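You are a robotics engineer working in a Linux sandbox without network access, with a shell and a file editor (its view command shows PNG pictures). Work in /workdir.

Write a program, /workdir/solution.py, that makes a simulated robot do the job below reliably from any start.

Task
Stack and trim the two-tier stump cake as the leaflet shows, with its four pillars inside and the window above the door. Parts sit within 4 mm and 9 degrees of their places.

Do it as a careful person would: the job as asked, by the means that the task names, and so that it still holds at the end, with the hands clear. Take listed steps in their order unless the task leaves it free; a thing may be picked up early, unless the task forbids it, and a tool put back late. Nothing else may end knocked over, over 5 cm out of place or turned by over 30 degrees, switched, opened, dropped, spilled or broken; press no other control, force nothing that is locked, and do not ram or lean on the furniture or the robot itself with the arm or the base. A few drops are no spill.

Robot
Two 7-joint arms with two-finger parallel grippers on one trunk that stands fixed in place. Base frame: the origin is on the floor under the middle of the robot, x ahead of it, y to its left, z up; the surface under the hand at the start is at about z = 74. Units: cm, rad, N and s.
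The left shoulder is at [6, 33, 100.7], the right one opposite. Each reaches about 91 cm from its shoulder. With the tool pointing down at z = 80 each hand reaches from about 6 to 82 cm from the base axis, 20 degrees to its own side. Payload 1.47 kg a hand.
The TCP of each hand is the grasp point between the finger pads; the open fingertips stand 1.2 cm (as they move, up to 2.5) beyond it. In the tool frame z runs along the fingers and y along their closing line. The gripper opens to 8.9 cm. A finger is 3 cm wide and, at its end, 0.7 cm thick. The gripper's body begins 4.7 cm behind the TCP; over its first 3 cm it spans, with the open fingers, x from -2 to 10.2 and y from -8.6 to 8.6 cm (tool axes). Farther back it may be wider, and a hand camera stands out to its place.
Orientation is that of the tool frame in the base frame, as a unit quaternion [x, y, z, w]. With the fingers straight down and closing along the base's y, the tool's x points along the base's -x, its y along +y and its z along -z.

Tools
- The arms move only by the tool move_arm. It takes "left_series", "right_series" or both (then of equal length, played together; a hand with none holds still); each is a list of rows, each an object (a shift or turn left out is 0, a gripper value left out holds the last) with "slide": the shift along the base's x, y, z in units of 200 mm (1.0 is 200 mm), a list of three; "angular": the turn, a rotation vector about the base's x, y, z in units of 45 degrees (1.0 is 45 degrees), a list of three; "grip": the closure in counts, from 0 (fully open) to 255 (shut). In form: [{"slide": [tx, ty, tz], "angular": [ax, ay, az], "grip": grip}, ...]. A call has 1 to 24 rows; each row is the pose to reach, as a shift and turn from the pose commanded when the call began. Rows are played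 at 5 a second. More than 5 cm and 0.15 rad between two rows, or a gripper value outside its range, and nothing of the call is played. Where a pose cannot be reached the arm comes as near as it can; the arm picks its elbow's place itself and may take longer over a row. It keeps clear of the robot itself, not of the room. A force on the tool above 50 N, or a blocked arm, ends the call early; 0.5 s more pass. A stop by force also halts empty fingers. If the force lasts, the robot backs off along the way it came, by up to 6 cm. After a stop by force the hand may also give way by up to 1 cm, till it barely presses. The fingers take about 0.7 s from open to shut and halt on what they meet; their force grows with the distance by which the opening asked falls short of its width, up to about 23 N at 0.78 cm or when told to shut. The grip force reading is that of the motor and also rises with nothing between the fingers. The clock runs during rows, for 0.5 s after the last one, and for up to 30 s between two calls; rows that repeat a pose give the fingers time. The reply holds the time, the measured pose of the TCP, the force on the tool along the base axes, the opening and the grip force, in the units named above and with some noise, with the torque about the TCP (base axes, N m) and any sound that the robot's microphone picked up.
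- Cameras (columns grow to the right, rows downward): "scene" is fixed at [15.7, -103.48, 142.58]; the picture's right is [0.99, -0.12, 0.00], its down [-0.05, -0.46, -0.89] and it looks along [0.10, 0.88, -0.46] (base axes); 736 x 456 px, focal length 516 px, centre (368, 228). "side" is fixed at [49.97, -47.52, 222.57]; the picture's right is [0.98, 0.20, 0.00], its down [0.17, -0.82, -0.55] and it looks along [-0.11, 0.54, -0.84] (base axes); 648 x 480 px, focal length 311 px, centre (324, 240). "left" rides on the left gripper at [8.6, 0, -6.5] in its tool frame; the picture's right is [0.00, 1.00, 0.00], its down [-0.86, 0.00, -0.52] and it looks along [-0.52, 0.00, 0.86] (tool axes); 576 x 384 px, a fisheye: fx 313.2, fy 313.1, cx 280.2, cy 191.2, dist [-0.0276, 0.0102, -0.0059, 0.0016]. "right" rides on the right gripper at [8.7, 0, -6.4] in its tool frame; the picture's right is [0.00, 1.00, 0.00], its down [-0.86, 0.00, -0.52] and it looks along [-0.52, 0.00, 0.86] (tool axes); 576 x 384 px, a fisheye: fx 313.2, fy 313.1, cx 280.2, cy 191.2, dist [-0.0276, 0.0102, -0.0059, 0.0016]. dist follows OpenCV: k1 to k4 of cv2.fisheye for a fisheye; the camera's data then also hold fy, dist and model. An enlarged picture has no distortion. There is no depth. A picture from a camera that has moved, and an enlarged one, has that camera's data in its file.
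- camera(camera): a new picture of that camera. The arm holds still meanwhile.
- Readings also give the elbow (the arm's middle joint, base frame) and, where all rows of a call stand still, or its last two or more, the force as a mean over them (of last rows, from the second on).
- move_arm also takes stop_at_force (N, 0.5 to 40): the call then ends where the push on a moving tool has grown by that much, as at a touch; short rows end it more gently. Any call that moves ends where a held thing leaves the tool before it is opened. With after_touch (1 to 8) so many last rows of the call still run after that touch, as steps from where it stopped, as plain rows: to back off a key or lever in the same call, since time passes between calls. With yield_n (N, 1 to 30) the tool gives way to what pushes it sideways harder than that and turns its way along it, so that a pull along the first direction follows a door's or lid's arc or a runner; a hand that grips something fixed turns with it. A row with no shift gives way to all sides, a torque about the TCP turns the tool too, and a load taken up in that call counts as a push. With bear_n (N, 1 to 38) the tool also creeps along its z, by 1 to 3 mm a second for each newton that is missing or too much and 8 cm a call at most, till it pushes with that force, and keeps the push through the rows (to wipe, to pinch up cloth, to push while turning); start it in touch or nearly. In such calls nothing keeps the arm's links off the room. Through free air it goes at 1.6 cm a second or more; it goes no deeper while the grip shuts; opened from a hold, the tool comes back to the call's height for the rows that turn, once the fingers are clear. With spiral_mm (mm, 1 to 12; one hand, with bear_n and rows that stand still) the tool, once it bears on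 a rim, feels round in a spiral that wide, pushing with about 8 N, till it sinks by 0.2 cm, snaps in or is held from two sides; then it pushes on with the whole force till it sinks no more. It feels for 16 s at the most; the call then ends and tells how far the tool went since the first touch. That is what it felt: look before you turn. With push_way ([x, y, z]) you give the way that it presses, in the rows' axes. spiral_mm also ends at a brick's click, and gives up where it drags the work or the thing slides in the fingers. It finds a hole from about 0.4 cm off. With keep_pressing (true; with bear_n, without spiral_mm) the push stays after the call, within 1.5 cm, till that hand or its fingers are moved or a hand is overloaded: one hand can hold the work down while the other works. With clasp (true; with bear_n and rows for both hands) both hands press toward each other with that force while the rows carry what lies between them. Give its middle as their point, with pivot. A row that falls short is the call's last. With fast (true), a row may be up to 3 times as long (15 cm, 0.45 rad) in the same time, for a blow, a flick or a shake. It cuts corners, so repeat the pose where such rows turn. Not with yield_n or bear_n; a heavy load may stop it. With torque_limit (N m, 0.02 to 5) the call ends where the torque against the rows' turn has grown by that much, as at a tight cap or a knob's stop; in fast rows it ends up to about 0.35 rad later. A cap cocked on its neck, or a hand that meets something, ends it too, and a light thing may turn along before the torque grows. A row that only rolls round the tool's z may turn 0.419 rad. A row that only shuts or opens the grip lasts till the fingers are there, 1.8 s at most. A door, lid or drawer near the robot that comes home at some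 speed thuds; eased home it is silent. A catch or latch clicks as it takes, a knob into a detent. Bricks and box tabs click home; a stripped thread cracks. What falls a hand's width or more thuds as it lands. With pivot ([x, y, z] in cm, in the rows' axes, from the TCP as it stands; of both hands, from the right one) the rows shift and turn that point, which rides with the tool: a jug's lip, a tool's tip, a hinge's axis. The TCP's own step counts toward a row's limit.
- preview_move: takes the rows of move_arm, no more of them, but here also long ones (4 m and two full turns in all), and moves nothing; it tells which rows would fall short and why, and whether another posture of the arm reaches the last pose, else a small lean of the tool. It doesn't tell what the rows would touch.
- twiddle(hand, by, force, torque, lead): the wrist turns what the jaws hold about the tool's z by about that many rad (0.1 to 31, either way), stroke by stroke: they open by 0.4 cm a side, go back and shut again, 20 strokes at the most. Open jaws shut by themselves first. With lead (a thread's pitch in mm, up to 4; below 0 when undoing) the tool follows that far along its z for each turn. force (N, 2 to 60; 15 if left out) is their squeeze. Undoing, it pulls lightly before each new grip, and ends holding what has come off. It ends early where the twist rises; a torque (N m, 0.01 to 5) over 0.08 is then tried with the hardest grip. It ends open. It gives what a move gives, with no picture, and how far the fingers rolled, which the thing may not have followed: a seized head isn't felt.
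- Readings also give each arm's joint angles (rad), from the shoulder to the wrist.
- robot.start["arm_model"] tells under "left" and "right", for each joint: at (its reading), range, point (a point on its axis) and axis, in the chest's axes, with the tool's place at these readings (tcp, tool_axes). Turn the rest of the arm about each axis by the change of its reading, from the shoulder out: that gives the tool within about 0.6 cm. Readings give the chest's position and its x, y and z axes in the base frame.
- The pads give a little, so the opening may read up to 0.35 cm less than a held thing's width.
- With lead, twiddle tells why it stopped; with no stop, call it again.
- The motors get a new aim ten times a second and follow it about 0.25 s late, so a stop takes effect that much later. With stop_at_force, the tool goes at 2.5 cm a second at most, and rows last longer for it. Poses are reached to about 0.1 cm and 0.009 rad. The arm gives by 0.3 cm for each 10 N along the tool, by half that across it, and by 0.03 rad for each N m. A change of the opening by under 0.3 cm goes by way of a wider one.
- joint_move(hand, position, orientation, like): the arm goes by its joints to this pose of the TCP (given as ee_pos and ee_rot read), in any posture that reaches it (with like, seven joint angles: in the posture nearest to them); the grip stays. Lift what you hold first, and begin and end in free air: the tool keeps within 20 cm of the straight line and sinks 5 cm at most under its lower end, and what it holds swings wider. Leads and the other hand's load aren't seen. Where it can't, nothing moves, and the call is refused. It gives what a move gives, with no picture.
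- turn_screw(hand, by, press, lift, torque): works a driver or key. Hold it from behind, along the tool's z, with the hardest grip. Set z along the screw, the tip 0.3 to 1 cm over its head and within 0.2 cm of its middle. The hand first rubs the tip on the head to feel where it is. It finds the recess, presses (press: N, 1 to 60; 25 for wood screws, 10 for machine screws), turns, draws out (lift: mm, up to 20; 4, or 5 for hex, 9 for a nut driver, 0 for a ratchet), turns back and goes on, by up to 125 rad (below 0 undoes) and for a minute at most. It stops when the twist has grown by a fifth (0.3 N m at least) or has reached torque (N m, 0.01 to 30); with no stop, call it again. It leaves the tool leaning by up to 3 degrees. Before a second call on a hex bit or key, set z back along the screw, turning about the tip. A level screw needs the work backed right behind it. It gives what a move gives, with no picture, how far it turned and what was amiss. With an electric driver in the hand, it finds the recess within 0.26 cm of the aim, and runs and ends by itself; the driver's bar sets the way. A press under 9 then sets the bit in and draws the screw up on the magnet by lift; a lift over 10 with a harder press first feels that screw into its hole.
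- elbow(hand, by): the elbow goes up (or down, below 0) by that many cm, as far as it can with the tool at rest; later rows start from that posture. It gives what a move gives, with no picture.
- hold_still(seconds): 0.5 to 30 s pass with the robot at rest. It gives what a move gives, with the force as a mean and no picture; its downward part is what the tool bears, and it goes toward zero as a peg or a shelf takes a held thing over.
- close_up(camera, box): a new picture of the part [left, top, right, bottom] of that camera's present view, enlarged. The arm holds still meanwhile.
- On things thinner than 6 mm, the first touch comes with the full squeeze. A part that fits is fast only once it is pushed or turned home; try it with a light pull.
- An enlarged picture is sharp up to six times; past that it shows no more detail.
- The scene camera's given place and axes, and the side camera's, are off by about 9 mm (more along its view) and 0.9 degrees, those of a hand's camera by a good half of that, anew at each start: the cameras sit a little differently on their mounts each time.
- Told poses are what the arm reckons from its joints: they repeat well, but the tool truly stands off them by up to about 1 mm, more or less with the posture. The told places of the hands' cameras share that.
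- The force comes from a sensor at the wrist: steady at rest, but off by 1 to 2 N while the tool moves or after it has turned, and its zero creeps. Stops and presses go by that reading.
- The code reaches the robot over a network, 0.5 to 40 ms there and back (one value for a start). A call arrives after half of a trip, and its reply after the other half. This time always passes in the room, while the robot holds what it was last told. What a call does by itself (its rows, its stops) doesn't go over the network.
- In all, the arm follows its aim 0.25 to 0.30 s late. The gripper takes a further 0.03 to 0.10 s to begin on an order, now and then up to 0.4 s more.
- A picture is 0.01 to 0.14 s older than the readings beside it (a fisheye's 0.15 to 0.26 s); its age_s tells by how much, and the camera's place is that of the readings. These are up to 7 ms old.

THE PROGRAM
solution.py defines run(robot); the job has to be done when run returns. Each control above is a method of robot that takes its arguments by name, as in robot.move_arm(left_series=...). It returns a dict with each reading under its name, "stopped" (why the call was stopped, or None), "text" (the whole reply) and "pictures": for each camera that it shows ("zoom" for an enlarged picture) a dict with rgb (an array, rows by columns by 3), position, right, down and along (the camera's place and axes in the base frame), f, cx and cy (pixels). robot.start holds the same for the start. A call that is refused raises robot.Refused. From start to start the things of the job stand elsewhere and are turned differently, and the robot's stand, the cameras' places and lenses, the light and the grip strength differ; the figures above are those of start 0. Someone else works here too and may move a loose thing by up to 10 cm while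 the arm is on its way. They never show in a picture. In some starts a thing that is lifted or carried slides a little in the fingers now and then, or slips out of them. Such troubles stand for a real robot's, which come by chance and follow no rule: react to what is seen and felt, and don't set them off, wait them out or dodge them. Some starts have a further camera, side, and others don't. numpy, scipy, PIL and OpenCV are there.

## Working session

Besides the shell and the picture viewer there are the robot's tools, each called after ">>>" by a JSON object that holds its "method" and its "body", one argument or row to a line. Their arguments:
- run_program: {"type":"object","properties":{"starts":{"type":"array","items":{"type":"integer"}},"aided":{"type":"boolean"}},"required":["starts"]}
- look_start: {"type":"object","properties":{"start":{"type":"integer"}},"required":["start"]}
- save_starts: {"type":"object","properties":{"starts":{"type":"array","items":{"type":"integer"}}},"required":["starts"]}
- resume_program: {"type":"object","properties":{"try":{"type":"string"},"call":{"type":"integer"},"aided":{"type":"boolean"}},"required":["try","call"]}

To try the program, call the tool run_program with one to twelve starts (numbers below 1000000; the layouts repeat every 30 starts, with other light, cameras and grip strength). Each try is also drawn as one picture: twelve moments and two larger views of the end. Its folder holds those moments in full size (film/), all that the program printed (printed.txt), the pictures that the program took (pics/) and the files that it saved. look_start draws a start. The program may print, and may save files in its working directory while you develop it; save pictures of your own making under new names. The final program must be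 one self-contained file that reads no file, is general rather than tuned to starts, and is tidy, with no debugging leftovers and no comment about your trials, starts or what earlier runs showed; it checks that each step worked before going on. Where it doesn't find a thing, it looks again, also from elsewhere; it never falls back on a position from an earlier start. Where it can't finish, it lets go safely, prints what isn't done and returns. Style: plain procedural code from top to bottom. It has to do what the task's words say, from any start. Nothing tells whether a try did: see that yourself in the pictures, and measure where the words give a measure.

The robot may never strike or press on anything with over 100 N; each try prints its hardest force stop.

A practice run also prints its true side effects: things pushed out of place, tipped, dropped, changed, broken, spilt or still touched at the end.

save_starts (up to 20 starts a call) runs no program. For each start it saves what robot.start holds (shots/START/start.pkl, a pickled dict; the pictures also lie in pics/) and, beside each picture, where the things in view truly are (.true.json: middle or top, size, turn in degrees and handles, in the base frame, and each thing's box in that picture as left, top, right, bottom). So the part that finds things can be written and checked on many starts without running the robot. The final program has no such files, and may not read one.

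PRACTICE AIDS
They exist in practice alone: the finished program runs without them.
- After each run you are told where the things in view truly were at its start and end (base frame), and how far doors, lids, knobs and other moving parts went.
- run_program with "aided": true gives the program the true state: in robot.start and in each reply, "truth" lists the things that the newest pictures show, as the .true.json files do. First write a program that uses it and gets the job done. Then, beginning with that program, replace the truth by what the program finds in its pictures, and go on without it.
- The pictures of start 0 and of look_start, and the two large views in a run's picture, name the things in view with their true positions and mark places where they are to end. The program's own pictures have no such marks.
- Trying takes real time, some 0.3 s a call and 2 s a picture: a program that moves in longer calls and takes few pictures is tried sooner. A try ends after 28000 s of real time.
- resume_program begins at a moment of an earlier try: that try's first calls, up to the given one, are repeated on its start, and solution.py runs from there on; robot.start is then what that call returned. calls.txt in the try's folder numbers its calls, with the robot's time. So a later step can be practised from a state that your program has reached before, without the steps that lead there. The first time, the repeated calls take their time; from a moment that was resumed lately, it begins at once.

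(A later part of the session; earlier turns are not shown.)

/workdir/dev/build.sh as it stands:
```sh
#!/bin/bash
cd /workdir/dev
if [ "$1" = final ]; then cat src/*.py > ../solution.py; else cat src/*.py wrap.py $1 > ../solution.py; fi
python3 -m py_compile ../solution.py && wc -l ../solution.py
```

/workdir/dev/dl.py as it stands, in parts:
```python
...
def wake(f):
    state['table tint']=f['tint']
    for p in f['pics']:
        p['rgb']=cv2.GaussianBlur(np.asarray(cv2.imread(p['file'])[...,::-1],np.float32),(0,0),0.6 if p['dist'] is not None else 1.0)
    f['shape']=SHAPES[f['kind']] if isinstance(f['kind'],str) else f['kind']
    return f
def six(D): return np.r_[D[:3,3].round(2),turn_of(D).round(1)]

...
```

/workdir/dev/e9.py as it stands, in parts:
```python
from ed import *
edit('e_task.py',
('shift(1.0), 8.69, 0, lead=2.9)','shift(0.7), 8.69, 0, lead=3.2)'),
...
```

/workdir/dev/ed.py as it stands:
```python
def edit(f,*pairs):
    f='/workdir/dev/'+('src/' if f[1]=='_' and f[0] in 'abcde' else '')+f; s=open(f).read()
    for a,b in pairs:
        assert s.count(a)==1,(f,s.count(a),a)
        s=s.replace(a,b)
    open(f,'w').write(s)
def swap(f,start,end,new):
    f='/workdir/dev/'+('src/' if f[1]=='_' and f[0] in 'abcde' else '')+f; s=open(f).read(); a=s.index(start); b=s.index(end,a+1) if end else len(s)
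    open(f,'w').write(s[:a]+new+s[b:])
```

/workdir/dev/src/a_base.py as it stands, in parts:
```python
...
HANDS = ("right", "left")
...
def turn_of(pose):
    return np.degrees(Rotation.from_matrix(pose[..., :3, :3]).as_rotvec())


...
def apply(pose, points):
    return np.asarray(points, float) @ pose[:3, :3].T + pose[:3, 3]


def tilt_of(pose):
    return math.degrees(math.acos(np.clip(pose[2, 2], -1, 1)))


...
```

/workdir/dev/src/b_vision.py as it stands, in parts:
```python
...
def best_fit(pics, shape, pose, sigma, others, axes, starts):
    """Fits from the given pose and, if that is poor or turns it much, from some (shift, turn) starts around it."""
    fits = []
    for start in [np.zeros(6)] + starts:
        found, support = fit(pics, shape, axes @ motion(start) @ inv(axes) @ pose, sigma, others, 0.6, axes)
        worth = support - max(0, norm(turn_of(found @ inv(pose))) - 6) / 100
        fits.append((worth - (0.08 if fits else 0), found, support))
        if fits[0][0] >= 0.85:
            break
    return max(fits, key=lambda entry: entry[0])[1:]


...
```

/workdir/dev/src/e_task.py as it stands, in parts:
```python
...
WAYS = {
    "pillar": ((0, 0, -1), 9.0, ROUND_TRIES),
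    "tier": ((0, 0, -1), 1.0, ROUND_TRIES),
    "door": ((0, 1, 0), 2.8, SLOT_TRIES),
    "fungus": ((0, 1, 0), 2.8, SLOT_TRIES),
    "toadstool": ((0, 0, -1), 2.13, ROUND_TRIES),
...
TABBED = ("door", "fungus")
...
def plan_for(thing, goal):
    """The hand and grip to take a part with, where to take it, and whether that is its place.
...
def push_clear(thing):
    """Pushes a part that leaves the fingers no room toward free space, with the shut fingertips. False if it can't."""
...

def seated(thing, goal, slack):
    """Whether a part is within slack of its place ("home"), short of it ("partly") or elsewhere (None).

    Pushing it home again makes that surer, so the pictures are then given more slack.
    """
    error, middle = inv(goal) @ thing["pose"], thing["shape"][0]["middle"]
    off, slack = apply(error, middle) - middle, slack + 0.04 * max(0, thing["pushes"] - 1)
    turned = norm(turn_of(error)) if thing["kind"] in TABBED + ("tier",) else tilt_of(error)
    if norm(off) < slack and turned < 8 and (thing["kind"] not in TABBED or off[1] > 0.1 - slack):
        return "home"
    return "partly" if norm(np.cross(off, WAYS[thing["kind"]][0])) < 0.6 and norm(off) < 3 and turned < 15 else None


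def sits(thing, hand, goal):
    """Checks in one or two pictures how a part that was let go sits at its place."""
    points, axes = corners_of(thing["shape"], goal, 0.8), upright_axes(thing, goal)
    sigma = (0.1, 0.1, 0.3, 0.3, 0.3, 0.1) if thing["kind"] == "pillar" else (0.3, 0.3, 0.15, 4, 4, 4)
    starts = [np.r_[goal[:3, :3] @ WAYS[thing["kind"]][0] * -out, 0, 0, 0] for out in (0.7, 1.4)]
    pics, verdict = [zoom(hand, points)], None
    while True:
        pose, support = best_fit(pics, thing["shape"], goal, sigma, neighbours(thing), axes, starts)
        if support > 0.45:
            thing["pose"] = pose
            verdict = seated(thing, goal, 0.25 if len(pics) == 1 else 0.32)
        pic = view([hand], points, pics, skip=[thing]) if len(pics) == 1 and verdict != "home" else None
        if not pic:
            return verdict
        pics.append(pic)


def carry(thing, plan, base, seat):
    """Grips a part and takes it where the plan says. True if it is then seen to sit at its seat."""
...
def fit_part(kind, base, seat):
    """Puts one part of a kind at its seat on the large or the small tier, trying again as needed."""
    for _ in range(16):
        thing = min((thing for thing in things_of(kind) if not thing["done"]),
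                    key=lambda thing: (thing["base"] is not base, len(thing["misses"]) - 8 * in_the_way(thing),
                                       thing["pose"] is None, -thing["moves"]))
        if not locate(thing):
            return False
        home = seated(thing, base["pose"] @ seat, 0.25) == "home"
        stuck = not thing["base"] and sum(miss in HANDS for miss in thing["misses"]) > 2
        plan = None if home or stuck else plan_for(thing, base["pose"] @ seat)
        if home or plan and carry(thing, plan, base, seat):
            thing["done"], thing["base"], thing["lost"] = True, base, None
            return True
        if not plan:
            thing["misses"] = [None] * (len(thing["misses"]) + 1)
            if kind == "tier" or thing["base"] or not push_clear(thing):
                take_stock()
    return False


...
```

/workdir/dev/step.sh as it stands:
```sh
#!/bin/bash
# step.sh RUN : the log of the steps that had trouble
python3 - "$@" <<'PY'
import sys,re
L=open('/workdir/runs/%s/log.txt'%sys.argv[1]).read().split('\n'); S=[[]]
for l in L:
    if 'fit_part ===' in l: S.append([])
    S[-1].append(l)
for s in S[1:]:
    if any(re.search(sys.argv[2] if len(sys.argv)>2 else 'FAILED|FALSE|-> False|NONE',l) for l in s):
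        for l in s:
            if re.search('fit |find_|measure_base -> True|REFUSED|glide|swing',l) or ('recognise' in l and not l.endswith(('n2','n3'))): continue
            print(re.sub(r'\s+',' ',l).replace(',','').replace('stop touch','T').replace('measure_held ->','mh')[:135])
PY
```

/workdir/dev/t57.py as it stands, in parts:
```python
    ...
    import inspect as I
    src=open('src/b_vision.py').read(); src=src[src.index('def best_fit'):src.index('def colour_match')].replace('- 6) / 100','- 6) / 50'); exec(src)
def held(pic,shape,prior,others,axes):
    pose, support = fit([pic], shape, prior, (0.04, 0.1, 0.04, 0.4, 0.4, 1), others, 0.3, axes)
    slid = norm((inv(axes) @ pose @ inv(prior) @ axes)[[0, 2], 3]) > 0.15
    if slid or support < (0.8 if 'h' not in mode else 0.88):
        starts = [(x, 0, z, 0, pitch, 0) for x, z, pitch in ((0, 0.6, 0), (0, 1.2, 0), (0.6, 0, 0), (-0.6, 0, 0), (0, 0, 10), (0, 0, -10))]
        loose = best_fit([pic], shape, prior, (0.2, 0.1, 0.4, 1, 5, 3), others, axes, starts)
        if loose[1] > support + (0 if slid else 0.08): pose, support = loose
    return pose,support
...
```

```bash
cd /workdir/dev; cat > t58.py <<'E'
import sys; sys.argv=['',sys.argv[1]]
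exec(open('t57.py').read().split('seen=set()')[0])
for run,n in(('021_start47',405),('022_start79',238),('042_start85',278),('031_start131',330),('042_start85',238),('042_start85',336)):
    f=[f for f in S if f['run']==run and f['n']==n and f['who']=='measure_held'][0]; wake(f); sh=[dict(x) for x in f['shape']]
    if 's' in mode: sh[1]['colour']='stone'
    pose,s=held(f['pics'][-1],sh,f['pose'],f['others'],f['axes']); print(mode,run,n,six(inv(f['axes'])@pose@inv(f['pose'])@f['axes']),'%.2f tilt %.0f true %d'%(s,tilt_of(pose),f['truth']['tilt']))
E
export OMP_NUM_THREADS=1; for m in o p sp; do python3 t58.py $m; done
```

```text
o 021_start47 405 [ 0.09 -0.02  0.63 -0.    1.3   0.  ] 0.98 tilt 2 true 0
o 022_start79 238 [ 0.14  0.13  0.76 -0.2  -2.1  -0.3 ] 1.00 tilt 2 true 4
o 042_start85 278 [-0.14  0.14  0.36 -0.2  17.5  -0.7 ] 0.98 tilt 18 true 1
o 031_start131 330 [ 0.05 -0.01  0.42 -0.1  -2.9   0.9 ] 0.85 tilt 3 true 16
o 042_start85 238 [-0.41  0.    0.33 -0.2  -1.8  -0.1 ] 0.90 tilt 2 true 2
o 042_start85 336 [ 0.15  0.03  0.13  0.1  -9.3   0.2 ] 0.94 tilt 9 true 10
p 021_start47 405 [ 0.09 -0.02  0.63 -0.    1.3   0.  ] 0.98 tilt 2 true 0
p 022_start79 238 [ 0.14  0.13  0.76 -0.2  -2.1  -0.3 ] 1.00 tilt 2 true 4
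p 042_start85 278 [ 0.18  0.16  0.63 -0.2   0.4  -0.2 ] 1.00 tilt 0 true 1
p 031_start131 330 [ 0.05 -0.01  0.42 -0.1  -2.9   0.9 ] 0.85 tilt 3 true 16
p 042_start85 238 [-0.41  0.    0.33 -0.2  -1.8  -0.1 ] 0.90 tilt 2 true 2
p 042_start85 336 [ 0.15  0.03  0.13  0.1  -9.3   0.2 ] 0.94 tilt 9 true 10
sp 021_start47 405 [ 0.1  -0.02  0.63 -0.    1.1   0.  ] 0.97 tilt 1 true 0
sp 022_start79 238 [ 0.15  0.14  0.76 -0.1  -2.4  -0.3 ] 0.99 tilt 2 true 4
sp 042_start85 278 [ 0.18  0.16  0.63 -0.1   0.4  -0.2 ] 0.99 tilt 0 true 1
sp 031_start131 330 [ 0.02 -0.    0.47  0.1  -3.    1.  ] 0.68 tilt 3 true 16
sp 042_start85 238 [-0.38  0.    0.32 -0.2  -1.2   0.  ] 0.93 tilt 1 true 2
sp 042_start85 336 [-0.12  0.03 -0.12 -0.    7.8   0.  ] 0.92 tilt 8 true 10
```

```bash
cd /workdir/dev; python3 - <<'E'
from ed import *
edit('b_vision.py',('- 6) / 100','- 6) / 50'))
swap('e_task.py','def seated(','def sits(','''def seated(thing, goal, slack):
    """Whether a part is within slack of its place ("home"), short of it ("partly") or elsewhere (None).

    The cake stops it from going deeper and a slot holds a tab from the sides, so what the pictures
    show in those ways counts less. They are also given more slack once it was pushed home again.
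    """
    error, middle, way = inv(goal) @ thing["pose"], thing["shape"][0]["middle"], WAYS[thing["kind"]][0]
    off, tabbed = apply(error, middle) - middle, thing["kind"] in TABBED
    short, aside = 0.1 * tabbed - off @ way, norm(np.cross(off, way))
    turned = norm(turn_of(error)) if tabbed or thing["kind"] == "tier" else tilt_of(error)
    amiss = math.hypot(max(short, -short / 2), aside * (0.75 if tabbed else 1))
    if amiss < slack + 0.04 * np.clip(thing["pushes"] - 1, 0, 4) and turned < 8:
        return "home"
    return "partly" if aside < 0.6 and norm(off) < 3 and turned < 15 else None


''')
edit('e_task.py',('''        home = seated(thing, base["pose"] @ seat, 0.25) == "home"
        stuck = not thing["base"] and sum(miss in HANDS for miss in thing["misses"]) > 2
        plan = None if home or stuck else plan_for(thing, base["pose"] @ seat)
        if home or plan and carry(thing, plan, base, seat):
''','''        sitting = seated(thing, base["pose"] @ seat, 0.25)
        stuck = not thing["base"] and sum(miss in HANDS for miss in thing["misses"]) > 2
        plan = None if sitting == "home" or stuck else plan_for(thing, base["pose"] @ seat)
        if sitting == "home" or plan and carry(thing, plan, base, seat):
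'''),
('''            if kind == "tier" or thing["base"] or not push_clear(thing):
''','''            if sitting:
                thing["base"] = None  # So it is measured anew.
            elif kind == "tier" or thing["base"] or not push_clear(thing):
'''))
E
for r in 55 58 56; do echo "== $r"; bash step.sh 042_start$r 'FAILED|FALSE|-> False' | grep -v "mh True\| T [0-9]" | cut -c1-140 | head -32; done
```

```text
== 55
 209 337 fit_part === door
 221 354 recognise -> door [87.74 41.43 76.7] h56.7 t0.7 0.87 n2
 221 354 plan_for -> left fam26 c6.8 final False w5.0 pick [87.29 41.72 78.07] h146.2 t139.5 put [45.65 0.51 78.07] h90.0 t140.0
 226 362 grasp -> False open 5.05 gf 0.0 at [87.74 41.43 76.7] h56.7 t0.7 ERR [0.25 -6.06 0.0] yaw 57/52 tilt 1/0
 233 371 inspect -> FALSE
 233 371 take_stock 
 259 410 recognise -> fungus [66.93 -31.61 74.7] h-169.5 t2.8 0.50 n3
 259 410 recognise -> fungus [51.58 -31.4 75.47] h-16.5 t2.4 0.51 n3
 259 410 recognise -> upturned [66.97 -31.67 74.95] h8.6 t165.0 0.23 n3
 259 410 recognise -> upturned [51.59 -31.41 75.54] h163.3 t177.9 0.30 n3
 259 410 recognise -> upturned [88.77 49.71 74.31] h-87.9 t164.2 0.11 n2
 259 410 recognise -> toadstool [48.08 43.81 74.96] h-145.2 t79.0 0.49 n2
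 259 410 recognise -> toadstool [77.33 32.48 74.8] h-129.4 t76.0 0.60 n2
 267 435 recognise -> door [87.37 47.26 76.92] h52.3 t0.6 0.88 n2
 267 435 plan_for -> left fam41 c9.3 final False w2.2 pick [86.03 44.79 79.18] h52.6 t119.5 put [44.04 -2.28 78.97] h45.0 t120.0
 276 458 grasp -> True open 0.96 gf 16.6 at [87.47 47.26 76.92] h51.7 t0.8 ERR [-0.02 -0.24 0.22] yaw 52/52 tilt 1/0
 278 460 set_down [45.66 -0.01 76.69] h45.0 t0.0
 298 497 recognise -> door [45.67 0.17 76.74] h44.9 t0.3 0.92 n2
 298 497 plan_for -> right fam0 c3.1 final True w5.0 pick [47.23 -1.39 77.63] h-45.0 t165.3 put [51.23 11.62 78.88] h173.0 t165.0
 305 510 grasp -> True open 3.17 gf 15.4 at [45.69 0.15 76.76] h44.9 t0.4 ERR [-0.01 -0.05 0.06] yaw 45/45 tilt 0/0
 317 534 feel_in -> in at [-0.01 -2.25 0.01 0.0 -0.1 -0.1]
 319 538 push_home -> True end [0.01 0.08 0.0 -0.1 0.4 -0.1]
 322 542 sits -> home [0.1 0.1 -0.15 0.3 -0.8 -0.6] ERR [0.02 -0.15 -0.03] yaw -98/-97 tilt 1/0
== 58
 273 436 fit_part === fungus
 284 453 recognise -> fungus [77.56 -38.17 74.56] h151.7 t1.4 0.93 n2
 284 453 plan_for -> right fam11 c5.3 final False w6.0 pick [78.16 -37.14 76.87] h-118.7 t158.9 put [40.63 3.58 76.8] h90.0 t160.0
 292 474 grasp -> True open 4.48 gf 14.9 at [77.55 -38.23 74.56] h151.7 t1.2 ERR [-0.09 -0.13 0.02] yaw 152/152 tilt 1/0
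 294 477 set_down [40.63 4.82 74.51] h-0.0 t0.0
 314 513 recognise -> fungus [40.71 4.88 74.56] h-0.0 t0.7 0.98 n2
 314 513 plan_for -> right fam0 c1.7 final True w6.0 pick [40.73 3.01 76.55] h-90.1 t175.6 put [53.29 -19.51 80.15] h-107.2 t176.0
 330 541 grasp -> False open 5.95 gf 0.2 at [40.73 4.89 74.57] h0.1 t0.7 ERR [-0.06 -0.04 0.02] yaw 0/0 tilt 1/0
 338 552 recognise -> fungus [43.7 -28.9 75.39] h-38.5 t1.0 0.96 n2
 338 552 plan_for -> right fam152 c3.2 final True w6.0 pick [42.55 -30.4 77.57] h-128.6 t175.3 put [53.29 -19.51 80.35] h-107.2 t176.0
 346 568 grasp -> True open 4.48 gf 14.9 at [43.7 -28.9 75.4] h-38.3 t0.9 ERR [-0.07 -0.0 0.05] yaw -38/-38 tilt 1/0
 356 584 feel_in -> in at [0.02 -2.09 -0.0 -0.2 -0.0 0.0]
 362 594 push_home -> True end [-0.01 -0.02 -0.0 -0.2 -0.0 0.0]
 365 597 sits -> home [-0.01 -0.06 -0.05 2.4 0.2 -0.5] ERR [-0.09 -0.13 0.05] yaw -18/-18 tilt 2/3
== 56
 205 325 fit_part === door
 215 338 recognise -> door [42.81 24.69 76.71] h109.7 t0.3 0.96 n2
 215 338 plan_for -> left fam2 c6.6 final True w5.0 pick [44.72 25.37 77.52] h19.8 t170.2 put [43.34 -19.4 78.74] h-92.0 t170.0
 223 353 grasp -> True open 3.36 gf 19.1 at [42.83 24.76 76.72] h109.7 t0.3 ERR [-0.07 0.06 0.02] yaw 110/110 tilt 0/0
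 229 363 free_move -> FAILED left to [43.23 -23.39 79.38] h-92.2 t170.2 from [43.41 -10.14 98.38] h-89.8 t174.8
 232 365 free_move -> FAILED left to [43.22 -23.4 79.38] h-92.2 t170.2 from [43.42 -10.2 98.45] h-90.3 t174.9
 232 365 insert -> FALSE
 232 365 set_down [42.83 24.76 76.72] h109.7 t0.3
 244 387 recognise -> door [42.9 24.73 76.63] h109.9 t0.5 0.93 n2
 244 387 plan_for -> left fam13 c5.1 final False w5.0 pick [43.32 24.89 78.36] h19.9 t179.5 put [38.24 29.52 78.38] h-90.0 t180.0
 252 402 grasp -> True open 3.36 gf 19.1 at [42.86 24.74 76.64] h109.7 t0.6 ERR [-0.13 0.04 -0.06] yaw 110/110 tilt 1/0
 254 404 set_down [38.24 29.98 76.64] h0.0 t0.0
 266 424 recognise -> door [38.16 29.91 76.65] h0.5 t0.7 0.92 n2
 266 424 plan_for -> right fam0 c3.1 final True w5.0 pick [38.19 27.71 77.54] h-89.5 t165.6 put [43.35 -19.62 78.84] h-92.0 t165.0
 279 447 grasp -> True open 3.36 gf 18.5 at [38.2 29.91 76.66] h0.6 t0.7 ERR [0.0 0.01 -0.04] yaw 1/0 tilt 1/0
 291 467 feel_in -> in at [0.02 -2.18 -0.01 -0.0 0.0 0.0]
 293 472 push_home -> True end [0.01 0.08 -0.03 0.2 -0.2 0.1]
 296 475 sits -> home [-0.01 -0.15 0.11 0.9 0.4 0.0] ERR [-0.11 -0.28 0.19] yaw -2/-2 tilt 1/0
```

```bash
cd /workdir; dev/build.sh; wc -l solution.py dev/src/*.py; python -c "import ast;ast.parse(open('solution.py').read())"; ls runs 2>/dev/null | tail -5; ls
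```

```text
1959 ../solution.py
  1959 solution.py
   220 dev/src/a_base.py
   217 dev/src/b_vision.py
   311 dev/src/c_arm.py
   444 dev/src/d_find.py
   640 dev/src/e_task.py
  3791 total
042_start55
042_start56
042_start58
042_start85
042_start88
__pycache__
dev
pics
runs
shots
solution.py
start0
```

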